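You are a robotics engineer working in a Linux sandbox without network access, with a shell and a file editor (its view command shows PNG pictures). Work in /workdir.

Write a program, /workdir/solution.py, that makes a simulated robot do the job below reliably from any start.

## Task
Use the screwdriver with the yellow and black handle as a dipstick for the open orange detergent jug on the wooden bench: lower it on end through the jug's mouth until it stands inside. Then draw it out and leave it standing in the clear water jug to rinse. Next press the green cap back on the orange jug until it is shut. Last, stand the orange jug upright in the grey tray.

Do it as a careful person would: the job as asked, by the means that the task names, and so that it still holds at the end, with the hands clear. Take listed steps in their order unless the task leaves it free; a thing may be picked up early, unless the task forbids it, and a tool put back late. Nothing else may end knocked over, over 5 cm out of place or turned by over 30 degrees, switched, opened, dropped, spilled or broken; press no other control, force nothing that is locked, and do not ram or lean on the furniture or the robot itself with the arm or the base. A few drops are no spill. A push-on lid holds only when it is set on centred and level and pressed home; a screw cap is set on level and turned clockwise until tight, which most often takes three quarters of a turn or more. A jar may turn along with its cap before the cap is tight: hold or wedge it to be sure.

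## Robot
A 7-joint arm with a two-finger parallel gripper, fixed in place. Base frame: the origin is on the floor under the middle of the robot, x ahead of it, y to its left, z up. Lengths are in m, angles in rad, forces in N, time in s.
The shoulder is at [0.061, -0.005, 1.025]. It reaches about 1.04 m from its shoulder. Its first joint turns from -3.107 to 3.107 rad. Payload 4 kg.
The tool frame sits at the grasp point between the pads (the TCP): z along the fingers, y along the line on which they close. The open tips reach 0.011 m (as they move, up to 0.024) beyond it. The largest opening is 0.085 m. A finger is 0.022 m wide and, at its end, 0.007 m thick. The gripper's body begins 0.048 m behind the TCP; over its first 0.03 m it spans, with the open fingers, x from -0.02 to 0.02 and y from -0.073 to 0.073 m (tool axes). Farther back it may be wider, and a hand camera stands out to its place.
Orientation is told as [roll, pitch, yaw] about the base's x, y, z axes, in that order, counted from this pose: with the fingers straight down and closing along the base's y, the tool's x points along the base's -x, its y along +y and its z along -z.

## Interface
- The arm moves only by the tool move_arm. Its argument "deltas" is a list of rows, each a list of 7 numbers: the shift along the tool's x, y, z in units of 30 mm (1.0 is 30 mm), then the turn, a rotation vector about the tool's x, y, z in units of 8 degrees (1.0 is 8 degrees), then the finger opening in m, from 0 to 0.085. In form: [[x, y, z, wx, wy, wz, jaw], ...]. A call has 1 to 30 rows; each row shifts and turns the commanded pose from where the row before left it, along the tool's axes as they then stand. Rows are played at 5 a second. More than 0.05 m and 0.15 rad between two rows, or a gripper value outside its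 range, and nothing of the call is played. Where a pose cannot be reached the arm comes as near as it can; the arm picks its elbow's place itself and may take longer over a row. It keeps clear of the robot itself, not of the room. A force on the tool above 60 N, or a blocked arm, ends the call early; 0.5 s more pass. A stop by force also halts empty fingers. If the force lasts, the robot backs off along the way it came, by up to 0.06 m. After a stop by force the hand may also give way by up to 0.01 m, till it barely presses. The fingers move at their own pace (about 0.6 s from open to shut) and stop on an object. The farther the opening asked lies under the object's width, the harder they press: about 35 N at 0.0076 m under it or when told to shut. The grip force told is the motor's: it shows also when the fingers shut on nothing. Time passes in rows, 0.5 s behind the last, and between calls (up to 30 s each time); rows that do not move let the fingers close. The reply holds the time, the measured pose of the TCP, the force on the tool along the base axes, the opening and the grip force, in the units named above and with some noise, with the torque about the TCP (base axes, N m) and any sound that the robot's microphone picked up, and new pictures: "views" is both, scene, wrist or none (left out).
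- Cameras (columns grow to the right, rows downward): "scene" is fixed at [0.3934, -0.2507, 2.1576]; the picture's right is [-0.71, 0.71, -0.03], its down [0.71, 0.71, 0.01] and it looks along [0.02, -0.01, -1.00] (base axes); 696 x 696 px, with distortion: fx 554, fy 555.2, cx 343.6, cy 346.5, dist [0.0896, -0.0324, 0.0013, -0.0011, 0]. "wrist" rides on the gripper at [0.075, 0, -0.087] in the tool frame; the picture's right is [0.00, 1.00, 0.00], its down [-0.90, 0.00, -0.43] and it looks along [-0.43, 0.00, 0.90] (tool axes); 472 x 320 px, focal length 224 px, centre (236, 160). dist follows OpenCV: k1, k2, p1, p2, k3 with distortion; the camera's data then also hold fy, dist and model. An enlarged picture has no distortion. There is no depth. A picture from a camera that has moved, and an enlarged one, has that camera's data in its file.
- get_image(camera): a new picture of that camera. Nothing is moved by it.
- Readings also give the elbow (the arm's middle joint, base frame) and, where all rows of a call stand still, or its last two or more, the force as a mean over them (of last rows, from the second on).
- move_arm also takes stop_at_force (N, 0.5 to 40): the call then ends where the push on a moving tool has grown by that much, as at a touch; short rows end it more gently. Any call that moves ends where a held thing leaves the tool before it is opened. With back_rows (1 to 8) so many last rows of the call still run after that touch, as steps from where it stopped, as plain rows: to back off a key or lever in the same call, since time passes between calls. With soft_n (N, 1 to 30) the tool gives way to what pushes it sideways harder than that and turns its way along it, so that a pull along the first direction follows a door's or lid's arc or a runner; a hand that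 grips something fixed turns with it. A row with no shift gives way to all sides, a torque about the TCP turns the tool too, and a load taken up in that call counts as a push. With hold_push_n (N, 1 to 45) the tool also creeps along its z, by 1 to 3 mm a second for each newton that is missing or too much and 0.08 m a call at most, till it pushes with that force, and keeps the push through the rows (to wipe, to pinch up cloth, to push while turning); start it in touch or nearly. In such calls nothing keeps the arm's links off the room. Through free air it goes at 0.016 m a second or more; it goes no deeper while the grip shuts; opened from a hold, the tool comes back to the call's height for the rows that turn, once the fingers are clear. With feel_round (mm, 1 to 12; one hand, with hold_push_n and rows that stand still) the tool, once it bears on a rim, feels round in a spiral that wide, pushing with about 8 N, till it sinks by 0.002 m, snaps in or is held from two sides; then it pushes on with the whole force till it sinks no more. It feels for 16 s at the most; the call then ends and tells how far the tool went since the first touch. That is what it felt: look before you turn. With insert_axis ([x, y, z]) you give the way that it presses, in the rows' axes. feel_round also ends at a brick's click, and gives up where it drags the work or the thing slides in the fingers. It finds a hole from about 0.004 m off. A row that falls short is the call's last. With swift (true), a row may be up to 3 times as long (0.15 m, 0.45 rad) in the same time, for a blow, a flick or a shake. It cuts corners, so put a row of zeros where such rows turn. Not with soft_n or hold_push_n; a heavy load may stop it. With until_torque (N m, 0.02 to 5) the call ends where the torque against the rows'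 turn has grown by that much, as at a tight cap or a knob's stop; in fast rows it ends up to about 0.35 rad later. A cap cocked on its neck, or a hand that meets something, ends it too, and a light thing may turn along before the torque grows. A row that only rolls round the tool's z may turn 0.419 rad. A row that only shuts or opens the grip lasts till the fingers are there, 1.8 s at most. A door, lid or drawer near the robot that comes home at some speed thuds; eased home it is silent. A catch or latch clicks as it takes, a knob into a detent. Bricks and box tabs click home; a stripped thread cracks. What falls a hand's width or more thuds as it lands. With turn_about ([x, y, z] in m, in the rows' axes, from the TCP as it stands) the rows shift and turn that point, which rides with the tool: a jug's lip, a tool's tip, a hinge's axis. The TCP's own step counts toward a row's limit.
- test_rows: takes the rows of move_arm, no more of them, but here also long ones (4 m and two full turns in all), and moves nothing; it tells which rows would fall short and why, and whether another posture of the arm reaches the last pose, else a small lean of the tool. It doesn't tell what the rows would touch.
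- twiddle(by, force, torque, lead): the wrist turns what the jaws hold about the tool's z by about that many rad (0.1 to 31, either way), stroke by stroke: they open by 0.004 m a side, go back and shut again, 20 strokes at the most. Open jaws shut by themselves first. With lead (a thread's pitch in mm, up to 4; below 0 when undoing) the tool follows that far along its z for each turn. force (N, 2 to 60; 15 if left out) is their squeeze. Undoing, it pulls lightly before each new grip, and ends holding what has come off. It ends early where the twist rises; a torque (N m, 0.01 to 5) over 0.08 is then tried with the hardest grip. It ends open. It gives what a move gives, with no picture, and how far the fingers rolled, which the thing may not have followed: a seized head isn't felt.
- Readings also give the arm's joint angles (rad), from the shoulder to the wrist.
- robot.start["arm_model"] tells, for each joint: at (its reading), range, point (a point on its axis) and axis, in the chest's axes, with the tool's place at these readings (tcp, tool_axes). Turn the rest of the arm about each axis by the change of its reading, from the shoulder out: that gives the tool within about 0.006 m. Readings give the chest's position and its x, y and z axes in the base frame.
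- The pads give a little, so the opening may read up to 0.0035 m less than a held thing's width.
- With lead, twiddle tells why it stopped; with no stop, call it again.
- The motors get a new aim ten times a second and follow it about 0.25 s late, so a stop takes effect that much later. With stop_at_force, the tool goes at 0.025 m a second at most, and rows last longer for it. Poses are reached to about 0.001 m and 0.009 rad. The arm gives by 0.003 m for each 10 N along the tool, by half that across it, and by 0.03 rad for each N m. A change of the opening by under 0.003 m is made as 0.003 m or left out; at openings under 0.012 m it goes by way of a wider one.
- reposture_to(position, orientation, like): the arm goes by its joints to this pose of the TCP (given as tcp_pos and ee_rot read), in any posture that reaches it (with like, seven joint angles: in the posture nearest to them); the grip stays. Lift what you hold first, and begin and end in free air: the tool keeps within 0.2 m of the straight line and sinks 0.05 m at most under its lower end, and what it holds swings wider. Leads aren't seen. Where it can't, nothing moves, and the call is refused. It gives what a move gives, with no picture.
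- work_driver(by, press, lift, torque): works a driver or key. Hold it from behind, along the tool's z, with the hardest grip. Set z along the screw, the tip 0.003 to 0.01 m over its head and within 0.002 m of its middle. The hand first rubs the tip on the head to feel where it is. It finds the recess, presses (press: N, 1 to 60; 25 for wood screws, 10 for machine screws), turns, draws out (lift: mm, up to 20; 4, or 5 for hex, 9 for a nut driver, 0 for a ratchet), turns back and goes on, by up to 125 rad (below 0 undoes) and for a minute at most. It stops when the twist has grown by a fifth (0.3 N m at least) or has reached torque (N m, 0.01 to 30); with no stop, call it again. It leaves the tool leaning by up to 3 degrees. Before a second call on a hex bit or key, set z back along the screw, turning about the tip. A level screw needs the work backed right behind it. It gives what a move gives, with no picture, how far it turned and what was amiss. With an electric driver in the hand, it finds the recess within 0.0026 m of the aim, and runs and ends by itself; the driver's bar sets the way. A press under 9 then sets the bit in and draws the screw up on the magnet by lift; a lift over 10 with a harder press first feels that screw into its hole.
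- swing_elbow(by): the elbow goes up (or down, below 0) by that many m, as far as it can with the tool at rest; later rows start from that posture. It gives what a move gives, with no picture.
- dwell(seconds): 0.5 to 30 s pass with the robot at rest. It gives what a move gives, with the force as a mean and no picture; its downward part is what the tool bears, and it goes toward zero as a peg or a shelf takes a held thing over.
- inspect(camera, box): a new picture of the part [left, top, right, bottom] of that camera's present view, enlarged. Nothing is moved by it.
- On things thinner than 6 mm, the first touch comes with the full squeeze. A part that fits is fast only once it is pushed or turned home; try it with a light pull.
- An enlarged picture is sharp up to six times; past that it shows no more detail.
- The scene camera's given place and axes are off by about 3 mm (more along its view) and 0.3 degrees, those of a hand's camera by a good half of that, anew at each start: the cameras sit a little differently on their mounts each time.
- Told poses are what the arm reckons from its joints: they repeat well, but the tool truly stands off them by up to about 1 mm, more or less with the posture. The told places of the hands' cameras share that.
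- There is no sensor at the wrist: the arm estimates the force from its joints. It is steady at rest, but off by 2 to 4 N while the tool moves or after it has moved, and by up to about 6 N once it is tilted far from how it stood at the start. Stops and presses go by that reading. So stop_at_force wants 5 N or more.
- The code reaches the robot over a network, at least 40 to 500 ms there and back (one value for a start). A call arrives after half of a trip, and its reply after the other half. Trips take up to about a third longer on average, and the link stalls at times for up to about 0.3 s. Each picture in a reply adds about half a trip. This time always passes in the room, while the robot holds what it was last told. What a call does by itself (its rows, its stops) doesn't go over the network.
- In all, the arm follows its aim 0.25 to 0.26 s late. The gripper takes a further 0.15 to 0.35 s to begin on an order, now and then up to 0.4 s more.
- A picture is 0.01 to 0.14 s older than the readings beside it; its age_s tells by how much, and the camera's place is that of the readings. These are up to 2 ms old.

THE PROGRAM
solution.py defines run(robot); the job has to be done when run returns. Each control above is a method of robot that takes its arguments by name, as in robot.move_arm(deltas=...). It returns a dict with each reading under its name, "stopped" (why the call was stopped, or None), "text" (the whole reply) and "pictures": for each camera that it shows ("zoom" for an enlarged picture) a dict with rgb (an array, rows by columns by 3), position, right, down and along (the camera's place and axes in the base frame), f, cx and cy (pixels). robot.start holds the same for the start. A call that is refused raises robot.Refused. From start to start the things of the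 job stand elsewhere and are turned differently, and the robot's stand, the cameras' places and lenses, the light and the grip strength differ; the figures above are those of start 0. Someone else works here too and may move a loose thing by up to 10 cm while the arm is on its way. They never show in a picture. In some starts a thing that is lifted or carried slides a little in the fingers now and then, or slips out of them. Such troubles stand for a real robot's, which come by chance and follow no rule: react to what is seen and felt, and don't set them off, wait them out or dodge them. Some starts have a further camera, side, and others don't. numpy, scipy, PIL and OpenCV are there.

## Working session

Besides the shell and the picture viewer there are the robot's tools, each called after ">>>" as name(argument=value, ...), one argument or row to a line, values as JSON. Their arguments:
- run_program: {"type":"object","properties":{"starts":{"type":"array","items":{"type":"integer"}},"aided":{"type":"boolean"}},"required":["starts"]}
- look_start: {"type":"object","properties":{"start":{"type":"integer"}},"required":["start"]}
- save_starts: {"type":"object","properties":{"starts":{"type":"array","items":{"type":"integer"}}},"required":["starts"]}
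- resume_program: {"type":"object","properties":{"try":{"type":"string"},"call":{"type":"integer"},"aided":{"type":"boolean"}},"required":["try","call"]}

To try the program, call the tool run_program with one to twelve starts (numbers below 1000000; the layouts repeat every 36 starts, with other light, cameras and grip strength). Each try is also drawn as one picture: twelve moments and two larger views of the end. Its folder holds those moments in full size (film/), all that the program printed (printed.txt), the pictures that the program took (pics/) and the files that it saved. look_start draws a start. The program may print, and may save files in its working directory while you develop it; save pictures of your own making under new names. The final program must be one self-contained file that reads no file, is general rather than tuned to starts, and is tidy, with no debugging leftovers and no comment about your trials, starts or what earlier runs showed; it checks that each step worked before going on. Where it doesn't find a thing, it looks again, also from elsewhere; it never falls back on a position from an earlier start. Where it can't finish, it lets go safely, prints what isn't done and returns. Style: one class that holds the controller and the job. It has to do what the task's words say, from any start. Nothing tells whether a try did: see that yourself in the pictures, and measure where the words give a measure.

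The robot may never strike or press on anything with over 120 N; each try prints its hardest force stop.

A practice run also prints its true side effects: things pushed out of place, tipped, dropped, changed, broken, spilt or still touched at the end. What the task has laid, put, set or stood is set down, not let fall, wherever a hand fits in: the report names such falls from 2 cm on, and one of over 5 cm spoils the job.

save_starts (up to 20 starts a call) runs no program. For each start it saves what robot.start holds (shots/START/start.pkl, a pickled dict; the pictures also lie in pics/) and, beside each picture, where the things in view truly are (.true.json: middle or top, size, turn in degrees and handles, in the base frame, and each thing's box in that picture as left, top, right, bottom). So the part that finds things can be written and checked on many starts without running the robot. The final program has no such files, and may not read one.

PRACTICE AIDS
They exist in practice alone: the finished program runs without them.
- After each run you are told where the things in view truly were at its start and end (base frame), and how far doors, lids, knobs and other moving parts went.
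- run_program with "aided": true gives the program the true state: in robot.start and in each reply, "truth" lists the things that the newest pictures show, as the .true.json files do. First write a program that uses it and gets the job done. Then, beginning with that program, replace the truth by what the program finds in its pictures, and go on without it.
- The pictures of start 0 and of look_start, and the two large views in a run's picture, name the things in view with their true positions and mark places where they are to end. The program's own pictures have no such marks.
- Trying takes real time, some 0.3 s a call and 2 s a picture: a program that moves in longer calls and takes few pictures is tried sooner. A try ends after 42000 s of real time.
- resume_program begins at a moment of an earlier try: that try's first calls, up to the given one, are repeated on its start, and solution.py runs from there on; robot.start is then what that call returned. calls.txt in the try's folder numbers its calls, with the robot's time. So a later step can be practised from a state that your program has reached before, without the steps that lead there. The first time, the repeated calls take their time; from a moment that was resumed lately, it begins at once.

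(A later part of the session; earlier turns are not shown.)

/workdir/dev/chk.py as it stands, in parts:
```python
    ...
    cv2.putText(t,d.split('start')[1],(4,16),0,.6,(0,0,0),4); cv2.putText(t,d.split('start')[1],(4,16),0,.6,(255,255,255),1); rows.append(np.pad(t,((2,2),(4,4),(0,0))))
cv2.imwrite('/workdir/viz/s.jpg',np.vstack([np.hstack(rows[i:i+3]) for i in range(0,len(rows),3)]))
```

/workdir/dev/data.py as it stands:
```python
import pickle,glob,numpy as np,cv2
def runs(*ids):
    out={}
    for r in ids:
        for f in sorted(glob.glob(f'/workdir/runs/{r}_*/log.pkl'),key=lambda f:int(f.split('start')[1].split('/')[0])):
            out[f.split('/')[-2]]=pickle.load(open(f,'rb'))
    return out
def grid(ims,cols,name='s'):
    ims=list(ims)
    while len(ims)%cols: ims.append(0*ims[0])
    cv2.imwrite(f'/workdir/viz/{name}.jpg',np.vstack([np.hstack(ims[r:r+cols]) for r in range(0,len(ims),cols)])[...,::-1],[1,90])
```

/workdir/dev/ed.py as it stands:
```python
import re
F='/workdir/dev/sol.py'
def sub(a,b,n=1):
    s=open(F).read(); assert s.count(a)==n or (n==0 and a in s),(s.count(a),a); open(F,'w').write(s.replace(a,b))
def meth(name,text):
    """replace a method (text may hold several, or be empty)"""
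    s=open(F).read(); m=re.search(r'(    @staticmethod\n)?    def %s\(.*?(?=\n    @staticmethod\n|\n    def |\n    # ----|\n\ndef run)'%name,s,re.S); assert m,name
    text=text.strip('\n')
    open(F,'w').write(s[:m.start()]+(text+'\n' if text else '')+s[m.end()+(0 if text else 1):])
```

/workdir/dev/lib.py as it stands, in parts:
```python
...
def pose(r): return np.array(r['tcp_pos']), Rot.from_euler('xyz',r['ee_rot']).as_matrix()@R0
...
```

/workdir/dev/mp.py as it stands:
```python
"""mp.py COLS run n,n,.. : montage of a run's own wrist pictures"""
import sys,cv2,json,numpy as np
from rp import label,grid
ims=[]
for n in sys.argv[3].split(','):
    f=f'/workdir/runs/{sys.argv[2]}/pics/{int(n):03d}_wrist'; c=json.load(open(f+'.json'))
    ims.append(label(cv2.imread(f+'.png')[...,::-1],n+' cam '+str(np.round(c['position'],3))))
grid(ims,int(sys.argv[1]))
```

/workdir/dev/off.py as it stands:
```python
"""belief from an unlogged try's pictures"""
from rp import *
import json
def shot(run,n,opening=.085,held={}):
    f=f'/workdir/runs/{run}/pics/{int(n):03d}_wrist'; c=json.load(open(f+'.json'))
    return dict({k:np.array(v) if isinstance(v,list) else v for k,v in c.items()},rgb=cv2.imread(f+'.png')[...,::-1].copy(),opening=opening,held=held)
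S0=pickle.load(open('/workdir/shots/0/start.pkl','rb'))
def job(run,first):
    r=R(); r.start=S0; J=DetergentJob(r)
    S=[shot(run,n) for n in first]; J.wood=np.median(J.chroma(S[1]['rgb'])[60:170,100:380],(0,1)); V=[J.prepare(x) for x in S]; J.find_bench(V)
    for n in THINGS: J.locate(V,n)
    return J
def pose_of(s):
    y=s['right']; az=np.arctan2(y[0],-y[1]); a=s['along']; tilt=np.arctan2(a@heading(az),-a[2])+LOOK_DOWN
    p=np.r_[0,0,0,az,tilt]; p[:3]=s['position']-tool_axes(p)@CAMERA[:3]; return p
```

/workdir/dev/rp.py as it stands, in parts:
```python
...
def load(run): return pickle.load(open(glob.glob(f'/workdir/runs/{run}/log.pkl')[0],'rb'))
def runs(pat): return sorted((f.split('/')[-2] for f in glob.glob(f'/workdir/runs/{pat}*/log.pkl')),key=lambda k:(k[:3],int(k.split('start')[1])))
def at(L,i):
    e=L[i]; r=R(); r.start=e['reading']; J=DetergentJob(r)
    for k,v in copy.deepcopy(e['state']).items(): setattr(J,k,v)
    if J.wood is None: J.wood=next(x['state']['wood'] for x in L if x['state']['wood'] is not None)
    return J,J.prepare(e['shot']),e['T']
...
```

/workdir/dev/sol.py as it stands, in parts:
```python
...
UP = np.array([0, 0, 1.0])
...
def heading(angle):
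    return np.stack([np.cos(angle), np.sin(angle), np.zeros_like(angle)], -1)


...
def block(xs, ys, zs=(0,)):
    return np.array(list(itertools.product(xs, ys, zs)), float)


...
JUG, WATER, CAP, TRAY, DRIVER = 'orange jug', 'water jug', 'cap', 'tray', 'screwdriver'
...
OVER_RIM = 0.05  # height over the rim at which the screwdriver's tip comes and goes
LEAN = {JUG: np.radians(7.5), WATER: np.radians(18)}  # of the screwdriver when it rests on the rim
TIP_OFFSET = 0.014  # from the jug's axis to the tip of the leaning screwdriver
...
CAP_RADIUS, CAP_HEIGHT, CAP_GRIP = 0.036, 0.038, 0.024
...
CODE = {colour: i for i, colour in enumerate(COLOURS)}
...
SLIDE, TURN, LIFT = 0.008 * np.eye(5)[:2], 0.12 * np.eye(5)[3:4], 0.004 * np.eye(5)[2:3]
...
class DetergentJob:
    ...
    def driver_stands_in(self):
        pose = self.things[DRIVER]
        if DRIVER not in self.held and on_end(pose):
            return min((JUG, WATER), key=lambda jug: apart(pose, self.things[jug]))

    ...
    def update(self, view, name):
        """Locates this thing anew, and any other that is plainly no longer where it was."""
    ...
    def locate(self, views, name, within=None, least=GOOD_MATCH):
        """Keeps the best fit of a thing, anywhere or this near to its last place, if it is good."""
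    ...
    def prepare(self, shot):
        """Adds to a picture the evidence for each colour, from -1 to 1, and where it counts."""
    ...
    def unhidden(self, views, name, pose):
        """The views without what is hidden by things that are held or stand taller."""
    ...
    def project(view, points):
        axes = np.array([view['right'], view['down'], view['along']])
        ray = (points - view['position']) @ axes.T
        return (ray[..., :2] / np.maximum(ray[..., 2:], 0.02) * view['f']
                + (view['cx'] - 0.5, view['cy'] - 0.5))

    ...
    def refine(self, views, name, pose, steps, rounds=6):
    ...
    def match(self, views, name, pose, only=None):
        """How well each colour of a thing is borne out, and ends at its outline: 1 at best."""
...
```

```bash
cd /workdir/dev; cat > w2.py <<'E'
"""collect the water jug's close-ups with truth"""
from rp import *
out=[]
for run in runs(''):
    try: L=load(run)
    except Exception as e: continue
    for i,e in enumerate(L):
        T=e.get('T') or {}
        if WATER in T and e['tag'].endswith('rinse/stand_driver_in/look_aslant_at'):
            e=dict(e); e['run']=run; e['i']=i; out.append(e)
pickle.dump(out,open('/tmp/water.pkl','wb')); print(len(out))
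E
timeout 500 python w2.py; cat > w3.py <<'E'
from rp import *
E=pickle.load(open('/tmp/water.pkl','rb')); res=[]
for e in E:
    J,v,T=at([e],0); ok=J.locate([v],WATER,.16); p=J.things[WATER]
    d=(p-T[WATER])[:2]; s=(T[WATER][:2]-v['position'][:2]); s/=np.linalg.norm(s)
    res.append((e['run'],e['i'],p,d@s,d@[-s[1],s[0]],ok))
pickle.dump(res,open('/tmp/water_fit.pkl','wb'))
a=np.array([r[3:5] for r in res])*1000
print(a.mean(0),a.std(0)); print([(r[0],int(r[3]*1000),int(r[4]*1000)) for r in res if np.hypot(*r[3:5])>.005])
E
timeout 550 python w3.py
```

```text
94
[ 6.345 -1.099] [3.612 2.21 ]
[('010_start16', 13, -2), ('010_start16', 11, -2), ('010_start16', 9, -2), ('010_start16', 10, -3), ('010_start16', 9, -2), ('010_start16', 8, -2), ('010_start16', 9, -2), ('010_start16', 8, -2), ('010_start16', 9, -3), ('010_start16', 8, -2), ('010_start16', 10, -2), ('010_start16', 9, -3), ('011_start16', 9, -2), ('011_start17', 4, -3), ('011_start20', 5, 0), ('012_start21', 6, -1), ('012_start22', 5, 3), ('012_start24', 9, -3), ('012_start28', 10, -3), ('012_start28', 7, -2), ('017_start21', 6, 0), ('017_start30', 10, 0), ('017_start31', 5, 1), ('017_start32', 8, 0), ('017_start33', 6, -1), ('017_start35', 5, 1), ('019_start36', 5, 3), ('019_start37', 15, -5), ('019_start37', 10, -2), ('019_start38', 9, 1), ('019_start39', 5, 0), ('019_start41', 7, 0), ('021_start40', 9, 0), ('021_start40', 6, 0), ('021_start46', 9, -4), ('021_start47', 6, 0), ('022_start52', 10, 4), ('022_start53', 6, -2), ('022_start54', 5, 1), ('022_start56', 4, -1), ('025_start65', 8, 1), ('027_start75', 6, 0), ('027_start76', 12, -3), ('027_start76', 6, -1), ('027_start77', 6, -1), ('027_start79', 8, -4), ('027_start79', 4, -3), ('027_start80', 6, 3), ('027_start82', 11, -4), ('028_start82', 14, -4), ('034_start76',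 12, -2), ('034_start76', 6, -1), ('034_start77', 7, -1), ('034_start79', 7, -3), ('034_start79', 5, -2), ('036_start117', 2, -4), ('037_start203', 5, -1), ('037_start205', 7, -2), ('037_start207', 8, -1), ('037_start207', 7, 0), ('039_start204', 13, -3), ('040_start209', 8, -1), ('040_start209', 7, 0), ('041_start200', 4, -6)]
```

```bash
cd /workdir/dev; cat > w4.py <<'E'
from rp import *
E=pickle.load(open('/tmp/water.pkl','rb')); F=pickle.load(open('/tmp/water_fit.pkl','rb'))
ring=heading(np.linspace(0,2*np.pi,90,endpoint=False))
def edge(J,v,g,p,h,r,d=.001):
    pts=p[:3]+h*UP+np.array([r-d,r+d])[:,None,None]*ring
    at=J.project(v,pts).astype(np.float32)
    a=cv2.remap(g,at,None,cv2.INTER_LINEAR); s=cv2.remap(v['seen'],at,None,cv2.INTER_NEAREST).min(0)
    return (np.minimum(np.abs(a[0]-a[1]),.08)*s).mean()
hs=np.arange(0,.17,.002); rs=np.arange(.04,.066,.001); M=np.zeros((len(hs),len(rs)))
for e in E[12::2]:
    J,v,T=at([e],0); g=np.log(v['rgb'].astype(np.float32).mean(2)+10); v,=J.unhidden([v],WATER,T[WATER])
    for i,h in enumerate(hs):
        for j,r in enumerate(rs): M[i,j]+=edge(J,v,g,T[WATER],h,r)
M/=len(E[12::2])
pk=(M==cv2.dilate(M,np.ones((5,5))))
for i,j in zip(*np.nonzero(pk)): 
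    if M[i,j]>.03: print(hs[i],rs[j],M[i,j].round(3))
cv2.imwrite('/workdir/viz/s.jpg',cv2.resize(((M-M.min())/(M.max()-M.min())*255).astype(np.uint8).T[::-1],None,fx=10,fy=10,interpolation=cv2.INTER_NEAREST))
E
timeout 550 python w4.py
```

```text
0.014 0.04 0.034
0.014 0.05100000000000001 0.048
0.034 0.044000000000000004 0.045
0.064 0.05800000000000002 0.054
0.08 0.05200000000000001 0.062
0.088 0.06300000000000003 0.041
0.098 0.06400000000000003 0.04
0.106 0.06500000000000003 0.04
0.112 0.04900000000000001 0.046
0.11800000000000001 0.05800000000000002 0.045
0.126 0.05200000000000001 0.046
0.15 0.057000000000000016 0.059
```

```bash
cd /workdir/dev; cat > w5.py <<'E'
from off import *
import time
E=pickle.load(open('/tmp/water.pkl','rb')); F=pickle.load(open('/tmp/water_fit.pkl','rb'))
def on_edges(J,views,pose,rings,d=.001,cap=.08,reach=.016):
    shifts=block(*2*[np.arange(-reach,reach+1e-4,.001)])
    ring=heading(np.linspace(0,2*np.pi,90,endpoint=False))
    total=0
    for v in views:
        g=np.log(v['rgb'].astype(np.float32).mean(2)+10)
        for h,r in rings:
            a,b=(J.project(v,pose[:3]+shifts[:,None]+h*UP+(r+k)*ring).astype(np.float32) for k in (-d,d))
            step=cv2.remap(g,a,None,cv2.INTER_LINEAR)-cv2.remap(g,b,None,cv2.INTER_LINEAR)
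            total=total+(np.minimum(np.abs(step),cap)*cv2.remap(v['seen'],a,None,cv2.INTER_NEAREST)).sum(1)
    return pose+np.r_[shifts[np.argmax(total)],0,0]
D=[]
for e,f in zip(E,F):
    J,v,T=at([e],0); v,=J.unhidden([v],WATER,f[2]); D.append((e['run'],J,{k:v[k] for k in v if k!='evidence'},T[WATER],f[2]))
J=job('052_start145',(4,6,9)); v=J.prepare(shot('052_start145',55,.033)); J.locate([v],WATER,.16)
D.append(('145',J,v,np.array([.016+.022*.7071,-.717-.022*.7071,.88,np.radians(135),0]),J.things[WATER]))
for rings in ([(.15,.057)],[(.08,.052)],[(.15,.057),(.08,.052)]):
  for d,cap in ((.001,.08),(.001,.04),(.001,.16),(.0015,.08)):
    res=[]; t=time.time()
    for run,J,v,T,p in D:
        q=on_edges(J,[v],p,rings,d,cap); dd=(q-T)[:2]; s=T[:2]-v['position'][:2]; s/=np.linalg.norm(s); res.append((dd@s*1000,dd@[-s[1],s[0]]*1000))
    a=np.array(res); n=np.hypot(*a.T); print(rings,d,cap,a.mean(0),a.std(0),'max',np.sort(n)[-5:],'145:',a[-1],'%.3fs'%((time.time()-t)/len(D)))
E
timeout 550 python w5.py
```

```text
[(0.15, 0.057)] 0.001 0.08 [-0.561 -0.582] [2.073 1.869] max [ 4.371  4.551  4.833  5.413 11.517] 145: [ 2.843 -2.163] 0.012s
[(0.15, 0.057)] 0.001 0.04 [-0.87  -0.426] [2.659 3.231] max [ 5.413  5.678 12.471 12.994 25.689] 145: [ 2.139 -1.452] 0.012s
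[(0.15, 0.057)] 0.001 0.16 [-0.191 -0.477] [1.726 1.643] max [4.076 4.259 4.368 4.478 4.835] 145: [ 2.843 -2.163] 0.012s
[(0.15, 0.057)] 0.0015 0.08 [-0.791 -0.587] [2.17  1.723] max [4.478 4.833 5.49  5.678 9.943] 145: [ 2.843 -2.163] 0.011s
[(0.08, 0.052)] 0.001 0.08 [-0.301 -0.221] [1.825 1.531] max [3.713 3.788 4.087 4.307 4.693] 145: [ 1.436 -0.741] 0.011s
[(0.08, 0.052)] 0.001 0.04 [-0.324 -0.018] [1.97  2.856] max [ 4.11   4.253  4.693  4.835 23.693] 145: [ 1.436 -0.741] 0.012s
[(0.08, 0.052)] 0.001 0.16 [-0.345 -0.241] [1.886 1.514] max [3.839 3.877 4.113 4.307 4.389] 145: [ 1.436 -0.741] 0.012s
[(0.08, 0.052)] 0.0015 0.08 [-0.238 -0.268] [1.85 1.61] max [4.253 4.307 4.389 4.498 4.693] 145: [ 1.436 -0.741] 0.012s
[(0.15, 0.057), (0.08, 0.052)] 0.001 0.08 [-0.407 -0.323] [1.82  1.511] max [3.713 3.788 3.889 4.079 4.478] 145: [ 1.429 -2.155] 0.020s
[(0.15, 0.057), (0.08, 0.052)] 0.001 0.04 [-0.579 -0.256] [2.001 2.715] max [ 3.788  4.079  4.224  5.678 22.299] 145: [ 1.429 -2.155] 0.019s
[(0.15, 0.057), (0.08, 0.052)] 0.001 0.16 [-0.338 -0.274] [1.849 1.467] max [3.606 3.676 3.713 3.788 4.079] 145: [ 1.429 -2.155] 0.020s
[(0.15, 0.057), (0.08, 0.052)] 0.0015 0.08 [-0.493 -0.479] [1.781 1.555] max [4.142 4.202 4.224 4.559 4.606] 145: [ 2.132 -2.866] 0.020s
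```

```bash
cd /workdir/dev; cmp sol.py sol_v12.py && python - <<'E'
from ed import sub
sub("""OVER_RIM = 0.05  #""","""WATER_EDGES = [(0.15, 0.057), (0.08, 0.052)]  # height and radius of the rim and the water line
OVER_RIM = 0.05  #""")
sub("""        if merit > least:
            if DRIVER in self.things""","""        if merit > least:
            if name == WATER:
                pose = self.centre_on_edges(self.unhidden(views, name, pose), pose)
            if DRIVER in self.things""")
sub("""    def standing_fits(self, views):""","""    def centre_on_edges(self, views, pose):
        \"\"\"Shifts the clear jug onto its two edges; its colour alone places it only roughly.\"\"\"
        shifts = block(*2 * [np.arange(-0.018, 0.0185, 0.001)])
        ring, contrast = heading(np.radians(np.arange(0, 360, 4))), 0
        for view, (height, radius) in itertools.product(views, WATER_EDGES):
            light = np.log(view['rgb'].astype(np.float32).mean(2) + 10)
            middles = pose[:3] + shifts[:, None] + height * UP
            inner, outer = (self.sample(view, light, middles + (radius + side) * ring)
                            for side in (-0.001, 0.001))
            seen = self.sample(view, view['seen'], middles + radius * ring)
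            contrast += (seen * np.minimum(np.abs(inner - outer), 0.16)).sum(1)
        return pose + np.r_[shifts[np.argmax(contrast)], 0, 0]

    def standing_fits(self, views):""")
sub("""    def render(self, view, name, pose):""","""    def sample(self, view, image, points):
        \"\"\"An image's values where a view shows this grid of points; zero outside the picture.\"\"\"
        at = self.project(view, points).astype(np.float32)
        return cv2.remap(image, at, None, cv2.INTER_LINEAR)

    def render(self, view, name, pose):""")
sub("""        at = self.project(view, pose[:3] + CAP_HEIGHT * UP + rings).astype(np.float32)
        light = np.log(cv2.remap(view['rgb'], at, None, cv2.INTER_LINEAR).mean(2) + 10)
""","""        light = np.log(self.sample(view, view['rgb'], pose[:3] + CAP_HEIGHT * UP + rings) + 10.0)
        light = light.mean(2)
""") if False else None
sub("""        at = self.project(view, pose[:3] + CAP_HEIGHT * UP + rings).astype(np.float32)
        light = np.log(cv2.remap(view['rgb'], at, None, cv2.INTER_LINEAR).mean(2) + 10)
""","""        colours = self.sample(view, view['rgb'], pose[:3] + CAP_HEIGHT * UP + rings)
        light = np.log(colours.mean(2) + 10)
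""")
sub("""            at = self.project(view, grid).astype(np.float32)
            evidence = np.maximum(view['evidence'][..., CODE[colour]], 0)
            votes += cv2.remap(evidence, at, None, cv2.INTER_LINEAR)
            count += cv2.remap(view['seen'], at, None, cv2.INTER_NEAREST)
""","""            votes += self.sample(view, np.maximum(view['evidence'][..., CODE[colour]], 0), grid)
            count += self.sample(view, view['seen'], grid)
""")
sub("""        return max(cv2.remap(view['seen'], self.project(view, points[None]).astype(np.float32),
                             None, cv2.INTER_NEAREST).mean() for view in views)
""","""        return max(self.sample(view, view['seen'], points[None]).mean() for view in views)
""")
E
diff sol_v12.py sol.py | head -80
cat > w6.py <<'E'
"""water jug: surveys (with and without the driver in it), close-ups, is_below and match at the refined place"""
from rp import *
import importlib.util
sp=importlib.util.spec_from_file_location('old','sol_v12.py'); old=importlib.util.module_from_spec(sp); sp.loader.exec_module(old)
S=[];B=[];C=[]
for run in runs('')[int(sys.argv[1])::2]:
    if run[:3]<'017' or run.startswith('old'): continue
    L=load(run)
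    idx=[i for i,e in enumerate(L) if e['tag']=='survey']
    groups=[idx[k:k+3] for k in range(len(idx)) if idx[k:k+3]==list(range(idx[k],idx[k]+3)) and idx[k]-1 not in idx]
    for g in (groups[:1]+groups[1:][-1:]):
        J,v,_=at(L,g[-1]); T={}
        for i in g: T.update(L[i]['T'])
        if WATER not in T: continue
        J.bench=L[-1]['state']['bench']
        if not J.things: J.things=dict(L[min(g[-1]+1,len(L)-1)]['state']['things'])
        if WATER not in J.things: continue
        V=[J.prepare(L[i]['shot']) for i in g]; ok=J.locate(V,WATER,.2)
        S.append((run,g[0],ok,float(np.hypot(*(J.things[WATER]-T[WATER])[:2])*1000),J.driver_stands_in()))
    for i,e in enumerate(L[:-1]):
        if e['tag'].endswith('rinse/stand_driver_in/look_aslant_at') and WATER in e['T']:
            J,v,T=at(L,i); J.locate([v],WATER,.16); p=J.things[WATER]
            C.append((run,float(np.hypot(*(p-T[WATER])[:2])*1000),J.match(J.unhidden([v],WATER,p),WATER,p)))
            if L[i+1]['tag']=='rinse/stand_driver_in':
                J,v,T=at(L,i+1); q=J.things[WATER]
                B.append((run,*[J.match(J.unhidden([v],WATER,x),WATER,x,'water') for x in (q,p)]))
print('survey',len(S),'not found',[s for s in S if not s[2]],'worst',sorted([(round(s[3],1),s[0],s[1],s[4]) for s in S if s[2]])[-6:])
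print('close',len(C),sorted(round(c[1],1) for c in C)[-5:],'least match',sorted(round(c[2],2) for c in C)[:6])
print('below old/new',sorted((round(b[2],2),round(b[1],2),b[0]) for b in B)[:8])
E
(timeout 540 python w6.py 0 > /tmp/w60.txt 2>&1 &  timeout 540 python w6.py 1 > /tmp/w61.txt 2>&1; wait); cat /tmp/w60.txt /tmp/w61.txt | sed 's/np.float64//g'
```

```text
166a167
> WATER_EDGES = [(0.15, 0.057), (0.08, 0.052)]  # height and radius of the rim and the water line
859a861,862
>             if name == WATER:
>                 pose = self.centre_on_edges(self.unhidden(views, name, pose), pose)
881a885,897
>     def centre_on_edges(self, views, pose):
>         """Shifts the clear jug onto its two edges; its colour alone places it only roughly."""
>         shifts = block(*2 * [np.arange(-0.018, 0.0185, 0.001)])
>         ring, contrast = heading(np.radians(np.arange(0, 360, 4))), 0
>         for view, (height, radius) in itertools.product(views, WATER_EDGES):
>             light = np.log(view['rgb'].astype(np.float32).mean(2) + 10)
>             middles = pose[:3] + shifts[:, None] + height * UP
>             inner, outer = (self.sample(view, light, middles + (radius + side) * ring)
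>                             for side in (-0.001, 0.001))
>             seen = self.sample(view, view['seen'], middles + radius * ring)
>             contrast += (seen * np.minimum(np.abs(inner - outer), 0.16)).sum(1)
>         return pose + np.r_[shifts[np.argmax(contrast)], 0, 0]
> 
907,908c923,924
<         at = self.project(view, pose[:3] + CAP_HEIGHT * UP + rings).astype(np.float32)
<         light = np.log(cv2.remap(view['rgb'], at, None, cv2.INTER_LINEAR).mean(2) + 10)
---
>         colours = self.sample(view, view['rgb'], pose[:3] + CAP_HEIGHT * UP + rings)
>         light = np.log(colours.mean(2) + 10)
918,921c934,935
<             at = self.project(view, grid).astype(np.float32)
<             evidence = np.maximum(view['evidence'][..., CODE[colour]], 0)
<             votes += cv2.remap(evidence, at, None, cv2.INTER_LINEAR)
<             count += cv2.remap(view['seen'], at, None, cv2.INTER_NEAREST)
---
>             votes += self.sample(view, np.maximum(view['evidence'][..., CODE[colour]], 0), grid)
>             count += self.sample(view, view['seen'], grid)
1054a1069,1073
>     def sample(self, view, image, points):
>         """An image's values where a view shows this grid of points; zero outside the picture."""
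>         at = self.project(view, points).astype(np.float32)
>         return cv2.remap(image, at, None, cv2.INTER_LINEAR)
> 
1122,1123c1141
<         return max(cv2.remap(view['seen'], self.project(view, points[None]).astype(np.float32),
<                              None, cv2.INTER_NEAREST).mean() for view in views)
---
>         return max(self.sample(view, view['seen'], points[None]).mean() for view in views)
survey 70 not found [('018_start35', 0, np.False_, 5.577825466789714, 'water jug'), ('018_start35', 19, np.False_, 5.577825466789714, 'water jug'), ('019_start36', 34, np.False_, 6.55230157412084, 'water jug'), ('019_start38', 26, np.False_, 9.462461773551011, 'water jug')] worst [(4.3, '027_start84', 28, 'water jug'), (4.8, '019_start42', 28, 'water jug'), (4.8, '027_start84', 0, None), (4.8, '028_start86', 30, 'water jug'), (5.7, '034_start79', 0, None), (6.4, '034_start79', 31, 'water jug')]
close 30 [3.3, 3.5, 3.7, 3.7, 3.8] least match [(-0.05), (-0.04), (0.03), (0.08), (0.16), (0.22)]
below old/new [((0.92), (0.78), '021_start45'), ((0.92), (0.87), '027_start80'), ((0.92), (0.89), '019_start42'), ((0.92), (0.92), '021_start47'), ((0.92), (0.92), '027_start78'), ((0.93), (0.72), '021_start45'), ((0.94), (0.91), '017_start21'), ((0.97), (0.75), '040_start209')]
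survey 70 not found [('017_start35', 112, np.False_, 4.341318371611701, 'water jug'), ('022_start49', 28, np.False_, 2.7590540977740905, 'water jug'), ('032_start108', 1, np.False_, 1.303527197351238, 'water jug'), ('032_start108', 8, np.False_, 1.303527197351238, 'water jug')] worst [(3.9, '017_start33', 0, None), (4.0, '021_start46', 0, None), (4.3, '021_start40', 0, None), (4.5, '022_start55', 0, None), (6.0, '027_start79', 0, None), (6.8, '027_start79', 30, 'water jug')]
close 36 [2.9, 2.9, 3.0, 3.6, 3.6] least match [(-0.13), (-0.1), (-0.06), (-0.05), (-0.03), (0.04)]
below old/new [((0.91), (0.91), '034_start78'), ((0.95), (0.74), '037_start207'), ((0.95), (0.8), '037_start207'), ((0.97), (0.6), '019_start37'), ((0.97), (0.74), '019_start37'), ((0.97), (0.92), '019_start39'), ((0.98), (0.67), '021_start40'), ((0.98), (0.77), '027_start79')]
```

```bash
cd /workdir/dev; python - <<'E'
from ed import sub
sub("""        return pose + np.r_[shifts[np.argmax(contrast)], 0, 0]
""","""        return self.refine(views, WATER, pose + np.r_[shifts[np.argmax(contrast)], 0, 0], TURN)
""")
E
sed -i "s/C.append((run,float(np.hypot(\*(p-T\[WATER\])\[:2\])\*1000),J.match(J.unhidden(\[v\],WATER,p),WATER,p)))/C.append((run,float(np.hypot(*(p-T[WATER])[:2])*1000),J.match(J.unhidden([v],WATER,p),WATER,p),abs(np.degrees(wrap(p[3]-T[WATER][3])))))/" w6.py; echo "print('heading',sorted(round(c[3]) for c in C)[-5:])" >> w6.py
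(timeout 540 python w6.py 0 > /tmp/w60.txt 2>&1 &  timeout 540 python w6.py 1 > /tmp/w61.txt 2>&1; wait); cat /tmp/w60.txt /tmp/w61.txt | sed 's/np.float64//g' | grep -v '^survey'
```

```text
close 30 [3.3, 3.5, 3.7, 3.7, 3.8] least match [(0.57), (0.58), (0.59), (0.6), (0.6), (0.62)]
below old/new [((0.91), (0.78), '021_start45'), ((0.92), (0.87), '027_start80'), ((0.92), (0.89), '019_start42'), ((0.92), (0.92), '021_start47'), ((0.92), (0.92), '027_start78'), ((0.94), (0.72), '021_start45'), ((0.95), (0.91), '017_start21'), ((0.97), (0.75), '040_start209')]
heading [1, 2, 2, 2, 3]
close 36 [2.9, 2.9, 3.0, 3.6, 3.6] least match [(0.59), (0.6), (0.61), (0.63), (0.64), (0.65)]
below old/new [((0.91), (0.91), '034_start78'), ((0.94), (0.74), '037_start207'), ((0.96), (0.6), '019_start37'), ((0.96), (0.74), '019_start37'), ((0.96), (0.8), '037_start207'), ((0.97), (0.92), '019_start39'), ((0.98), (0.67), '021_start40'), ((0.98), (0.79), '021_start40')]
heading [1, 2, 2, 2, 2]
```

```bash
cd /workdir/dev; sed -i 's/WATER: np.radians(18)}  # of the screwdriver when it rests on the rim/WATER: np.radians(17)}  # of the screwdriver, just clear of the rim/' sol.py; grep -n "^LEAN" sol.py; awk 'length>100' sol.py; cat ../runs/052_start143/printed.txt; ls ../runs/052_start143/pics | grep wrist.png | cut -c1-3 | tr '\n' ' '
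```

```text
169:LEAN = {JUG: np.radians(7.5), WATER: np.radians(17)}  # of the screwdriver, just clear of the rim
Trouble: the cap does not sit on the neck
Trouble: the cap is caught on the rim
Trouble: the cap has slid in the fingers
000 004 006 009 012 016 021 027 030 041 045 053 057 060 071 074 077 081 085 087 097 101 104 106 110 113 119 121 131 134 139 142 151 154 159 162 165 168 171 174 182 185 198 200 202 204 210 219 221 223 
```

```bash
cd /workdir/dev; timeout 100 python mp.py 4 052_start143 74,77,81,85,87,97,104,110,113,119,121,131,134,139,142,151
```

```text
(no output)
```

View /workdir/viz/s.jpg

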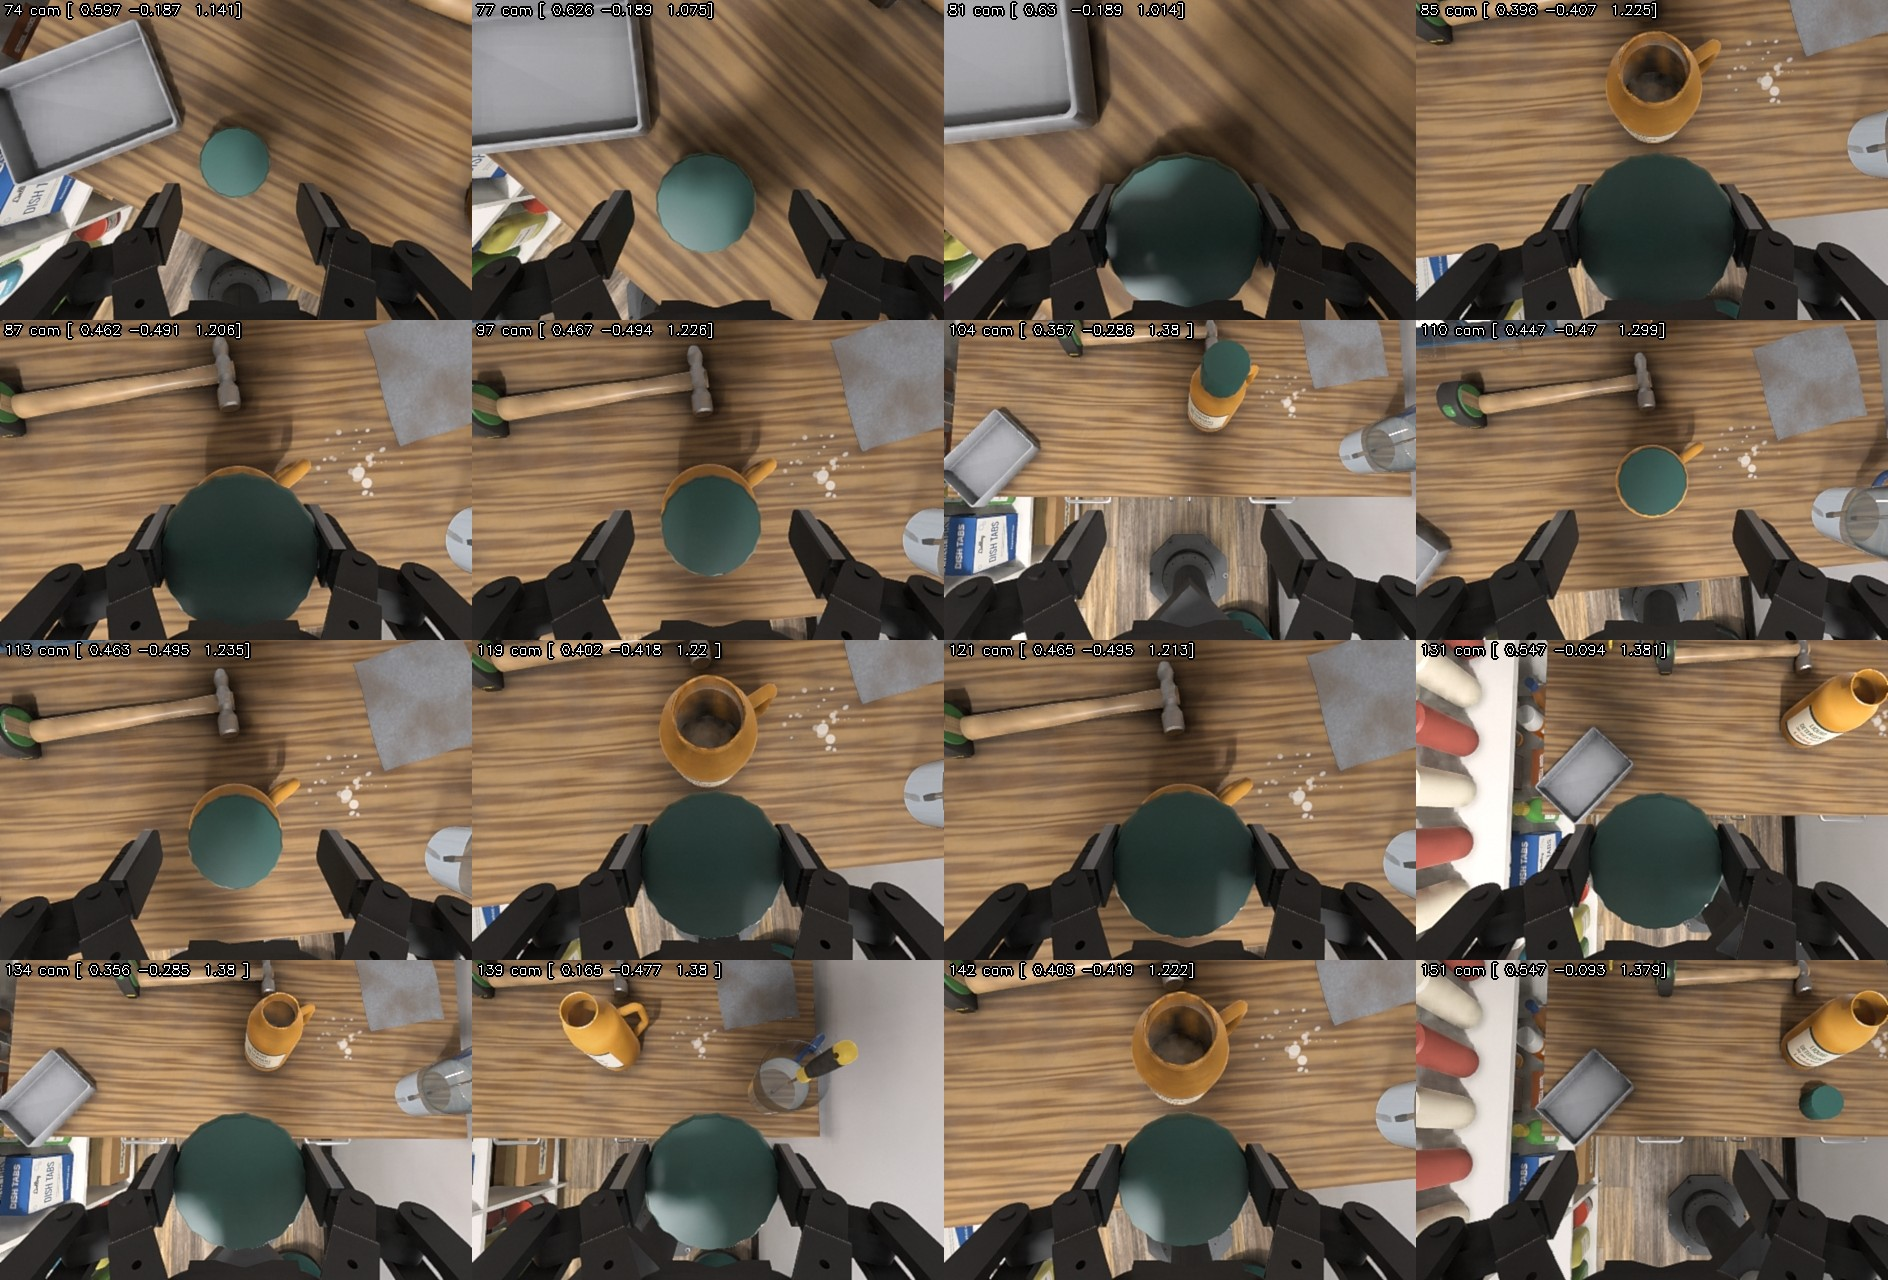

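```bash
cd /workdir; cp dev/sol.py dev/sol_v13.py; cp dev/sol.py solution.py; python -c "import solution"; python -m pyflakes solution.py 2>&1 | head
```

```text
python3.13: No module named pyflakes
```

>>> run_program(
  starts=[145,37,82],
)

```text
start 145: the program ran to its end; ended at 265 s after 113 calls; force stops 0; side effects: none; picture: runs/055_start145/film.png
truly, at the start (base frame, m): flat screwdriver middle [0.168, -0.503, 0.895], turned -116.0 degrees; detergent jug middle [0.359, -0.505, 0.962], turned 43.0 degrees; water jug middle [0.016, -0.717, 0.955], turned 135.0 degrees; odds and ends tray middle [0.545, -0.173, 0.895], turned -91.0 degrees
truly, at the end (base frame, m): flat screwdriver middle [0.021, -0.752, 0.988], turned 62.0 degrees; detergent jug middle [0.545, -0.164, 0.966], turned 91.0 degrees; water jug middle [0.016, -0.717, 0.955], turned 135.0 degrees; odds and ends tray middle [0.545, -0.173, 0.895], turned -91.0 degrees
truly, parts that move: machine bolts drawer slides from 0 (shut) to 105 (open) mm: 0 at the start, 0 to 0 on the way, 0 at the end; wire nuts drawer slides from 0 (shut) to 105 (open) mm: 0 at the start, 0 to 0 on the way, 0 at the end; long screws drawer slides from 0 (shut) to 105 (open) mm: 0 at the start, 0 to 0 on the way, 0 at the end; felt pads drawer slides from 0 (shut) to 105 (open) mm: -0 at the start, -0 to -0 on the way, -0 at the end; hex nuts drawer slides from 0 (shut) to 105 (open) mm: 0 at the start, 0 to 0 on the way, 0 at the end; tap seals drawer slides from 0 (shut) to 105 (open) mm: 0 at the start, 0 to 0 on the way, 0 at the end; cable clips drawer slides from 0 (shut) to 105 (open) mm: -0 at the start, -0 to -0 on the way, -0 at the end; dowels drawer slides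 from 0 (shut) to 105 (open) mm: 0 at the start, 0 to 0 on the way, 0 at the end

start 37: the program ran to its end; ended at 253 s after 116 calls; force stops 0; side effects: none; picture: runs/055_start37/film.png
truly, at the start (base frame, m): flat screwdriver middle [0.168, -0.503, 0.895], turned -116.0 degrees; detergent jug middle [0.359, -0.505, 0.962], turned 43.0 degrees; water jug middle [0.016, -0.717, 0.955], turned 135.0 degrees; odds and ends tray middle [0.545, -0.173, 0.895], turned -91.0 degrees; detergent jug cap middle [0.392, -0.315, 0.899], turned 135.0 degrees; hose washer middle [0.563, -0.549, 1.211], turned -139.0 degrees; flat washer middle [0.615, -0.496, 1.28], turned -144.0 degrees
truly, at the end (base frame, m): flat screwdriver middle [0.02, -0.752, 0.988], turned 57.0 degrees; detergent jug middle [0.542, -0.166, 0.966], turned 91.0 degrees; water jug middle [0.016, -0.717, 0.955], turned 135.0 degrees; odds and ends tray middle [0.545, -0.173, 0.895], turned -91.0 degrees
truly, parts that move: machine bolts drawer slides from 0 (shut) to 105 (open) mm: 0 at the start, 0 to 0 on the way, 0 at the end; wire nuts drawer slides from 0 (shut) to 105 (open) mm: 0 at the start, 0 to 0 on the way, 0 at the end; long screws drawer slides from 0 (shut) to 105 (open) mm: 0 at the start, 0 to 0 on the way, 0 at the end; felt pads drawer slides from 0 (shut) to 105 (open) mm: -0 at the start, -0 to -0 on the way, -0 at the end; hex nuts drawer slides from 0 (shut) to 105 (open) mm: 0 at the start, 0 to 0 on the way, 0 at the end; wall plugs drawer slides from 0 (shut) to 105 (open) mm: -0 at the start, -0 to -0 on the way, -0 at the end; hose washers drawer slides from 0 (shut) to 105 (open) mm: 0 at the start, 0 to 0 on the way, 0 at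 the end; flat washers drawer slides from 0 (shut) to 105 (open) mm: 0 at the start, 0 to 0 on the way, 0 at the end

start 82: the program ran to its end; ended at 289 s after 131 calls; force stops 0; side effects: none; picture: runs/055_start82/film.png
truly, at the start (base frame, m): flat screwdriver middle [0.185, -0.578, 0.895], turned -135.0 degrees; detergent jug middle [0.375, -0.466, 0.962], turned -29.0 degrees; water jug middle [0.064, -0.74, 0.955], turned 135.0 degrees; odds and ends tray middle [0.712, -0.292, 0.895], turned 76.0 degrees; detergent jug cap middle [0.44, -0.338, 0.899], turned 135.0 degrees
truly, at the end (base frame, m): flat screwdriver middle [0.079, -0.777, 0.988], turned 96.0 degrees; detergent jug middle [0.723, -0.288, 0.966], turned 41.0 degrees; water jug middle [0.064, -0.74, 0.955], turned 135.0 degrees; odds and ends tray middle [0.712, -0.292, 0.895], turned 76.0 degrees
truly, parts that move: machine bolts drawer slides from 0 (shut) to 105 (open) mm: 0 at the start, 0 to 0 on the way, 0 at the end; wall plugs drawer slides from 0 (shut) to 105 (open) mm: -0 at the start, -0 to -0 on the way, -0 at the end; hose washers drawer slides from 0 (shut) to 105 (open) mm: 0 at the start, 0 to 0 on the way, 0 at the end; sandpaper drawer slides from 0 (shut) to 320 (open) mm: 0 at the start, 0 to 0 on the way, 0 at the end; end caps drawer slides from 0 (shut) to 105 (open) mm: 0 at the start, 0 to 0 on the way, 0 at the end; brass screws drawer slides from 0 (shut) to 105 (open) mm: 0 at the start, 0 to 0 on the way, 0 at the end; flat washers drawer slides from 0 (shut) to 105 (open) mm: 0 at the start, 0 to 0 on the way, 0 at the end; driver drawer slides from 0 (shut) to 320 (open) mm: 0 at the start, 0 to 0 on the way,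 0 at the end
```

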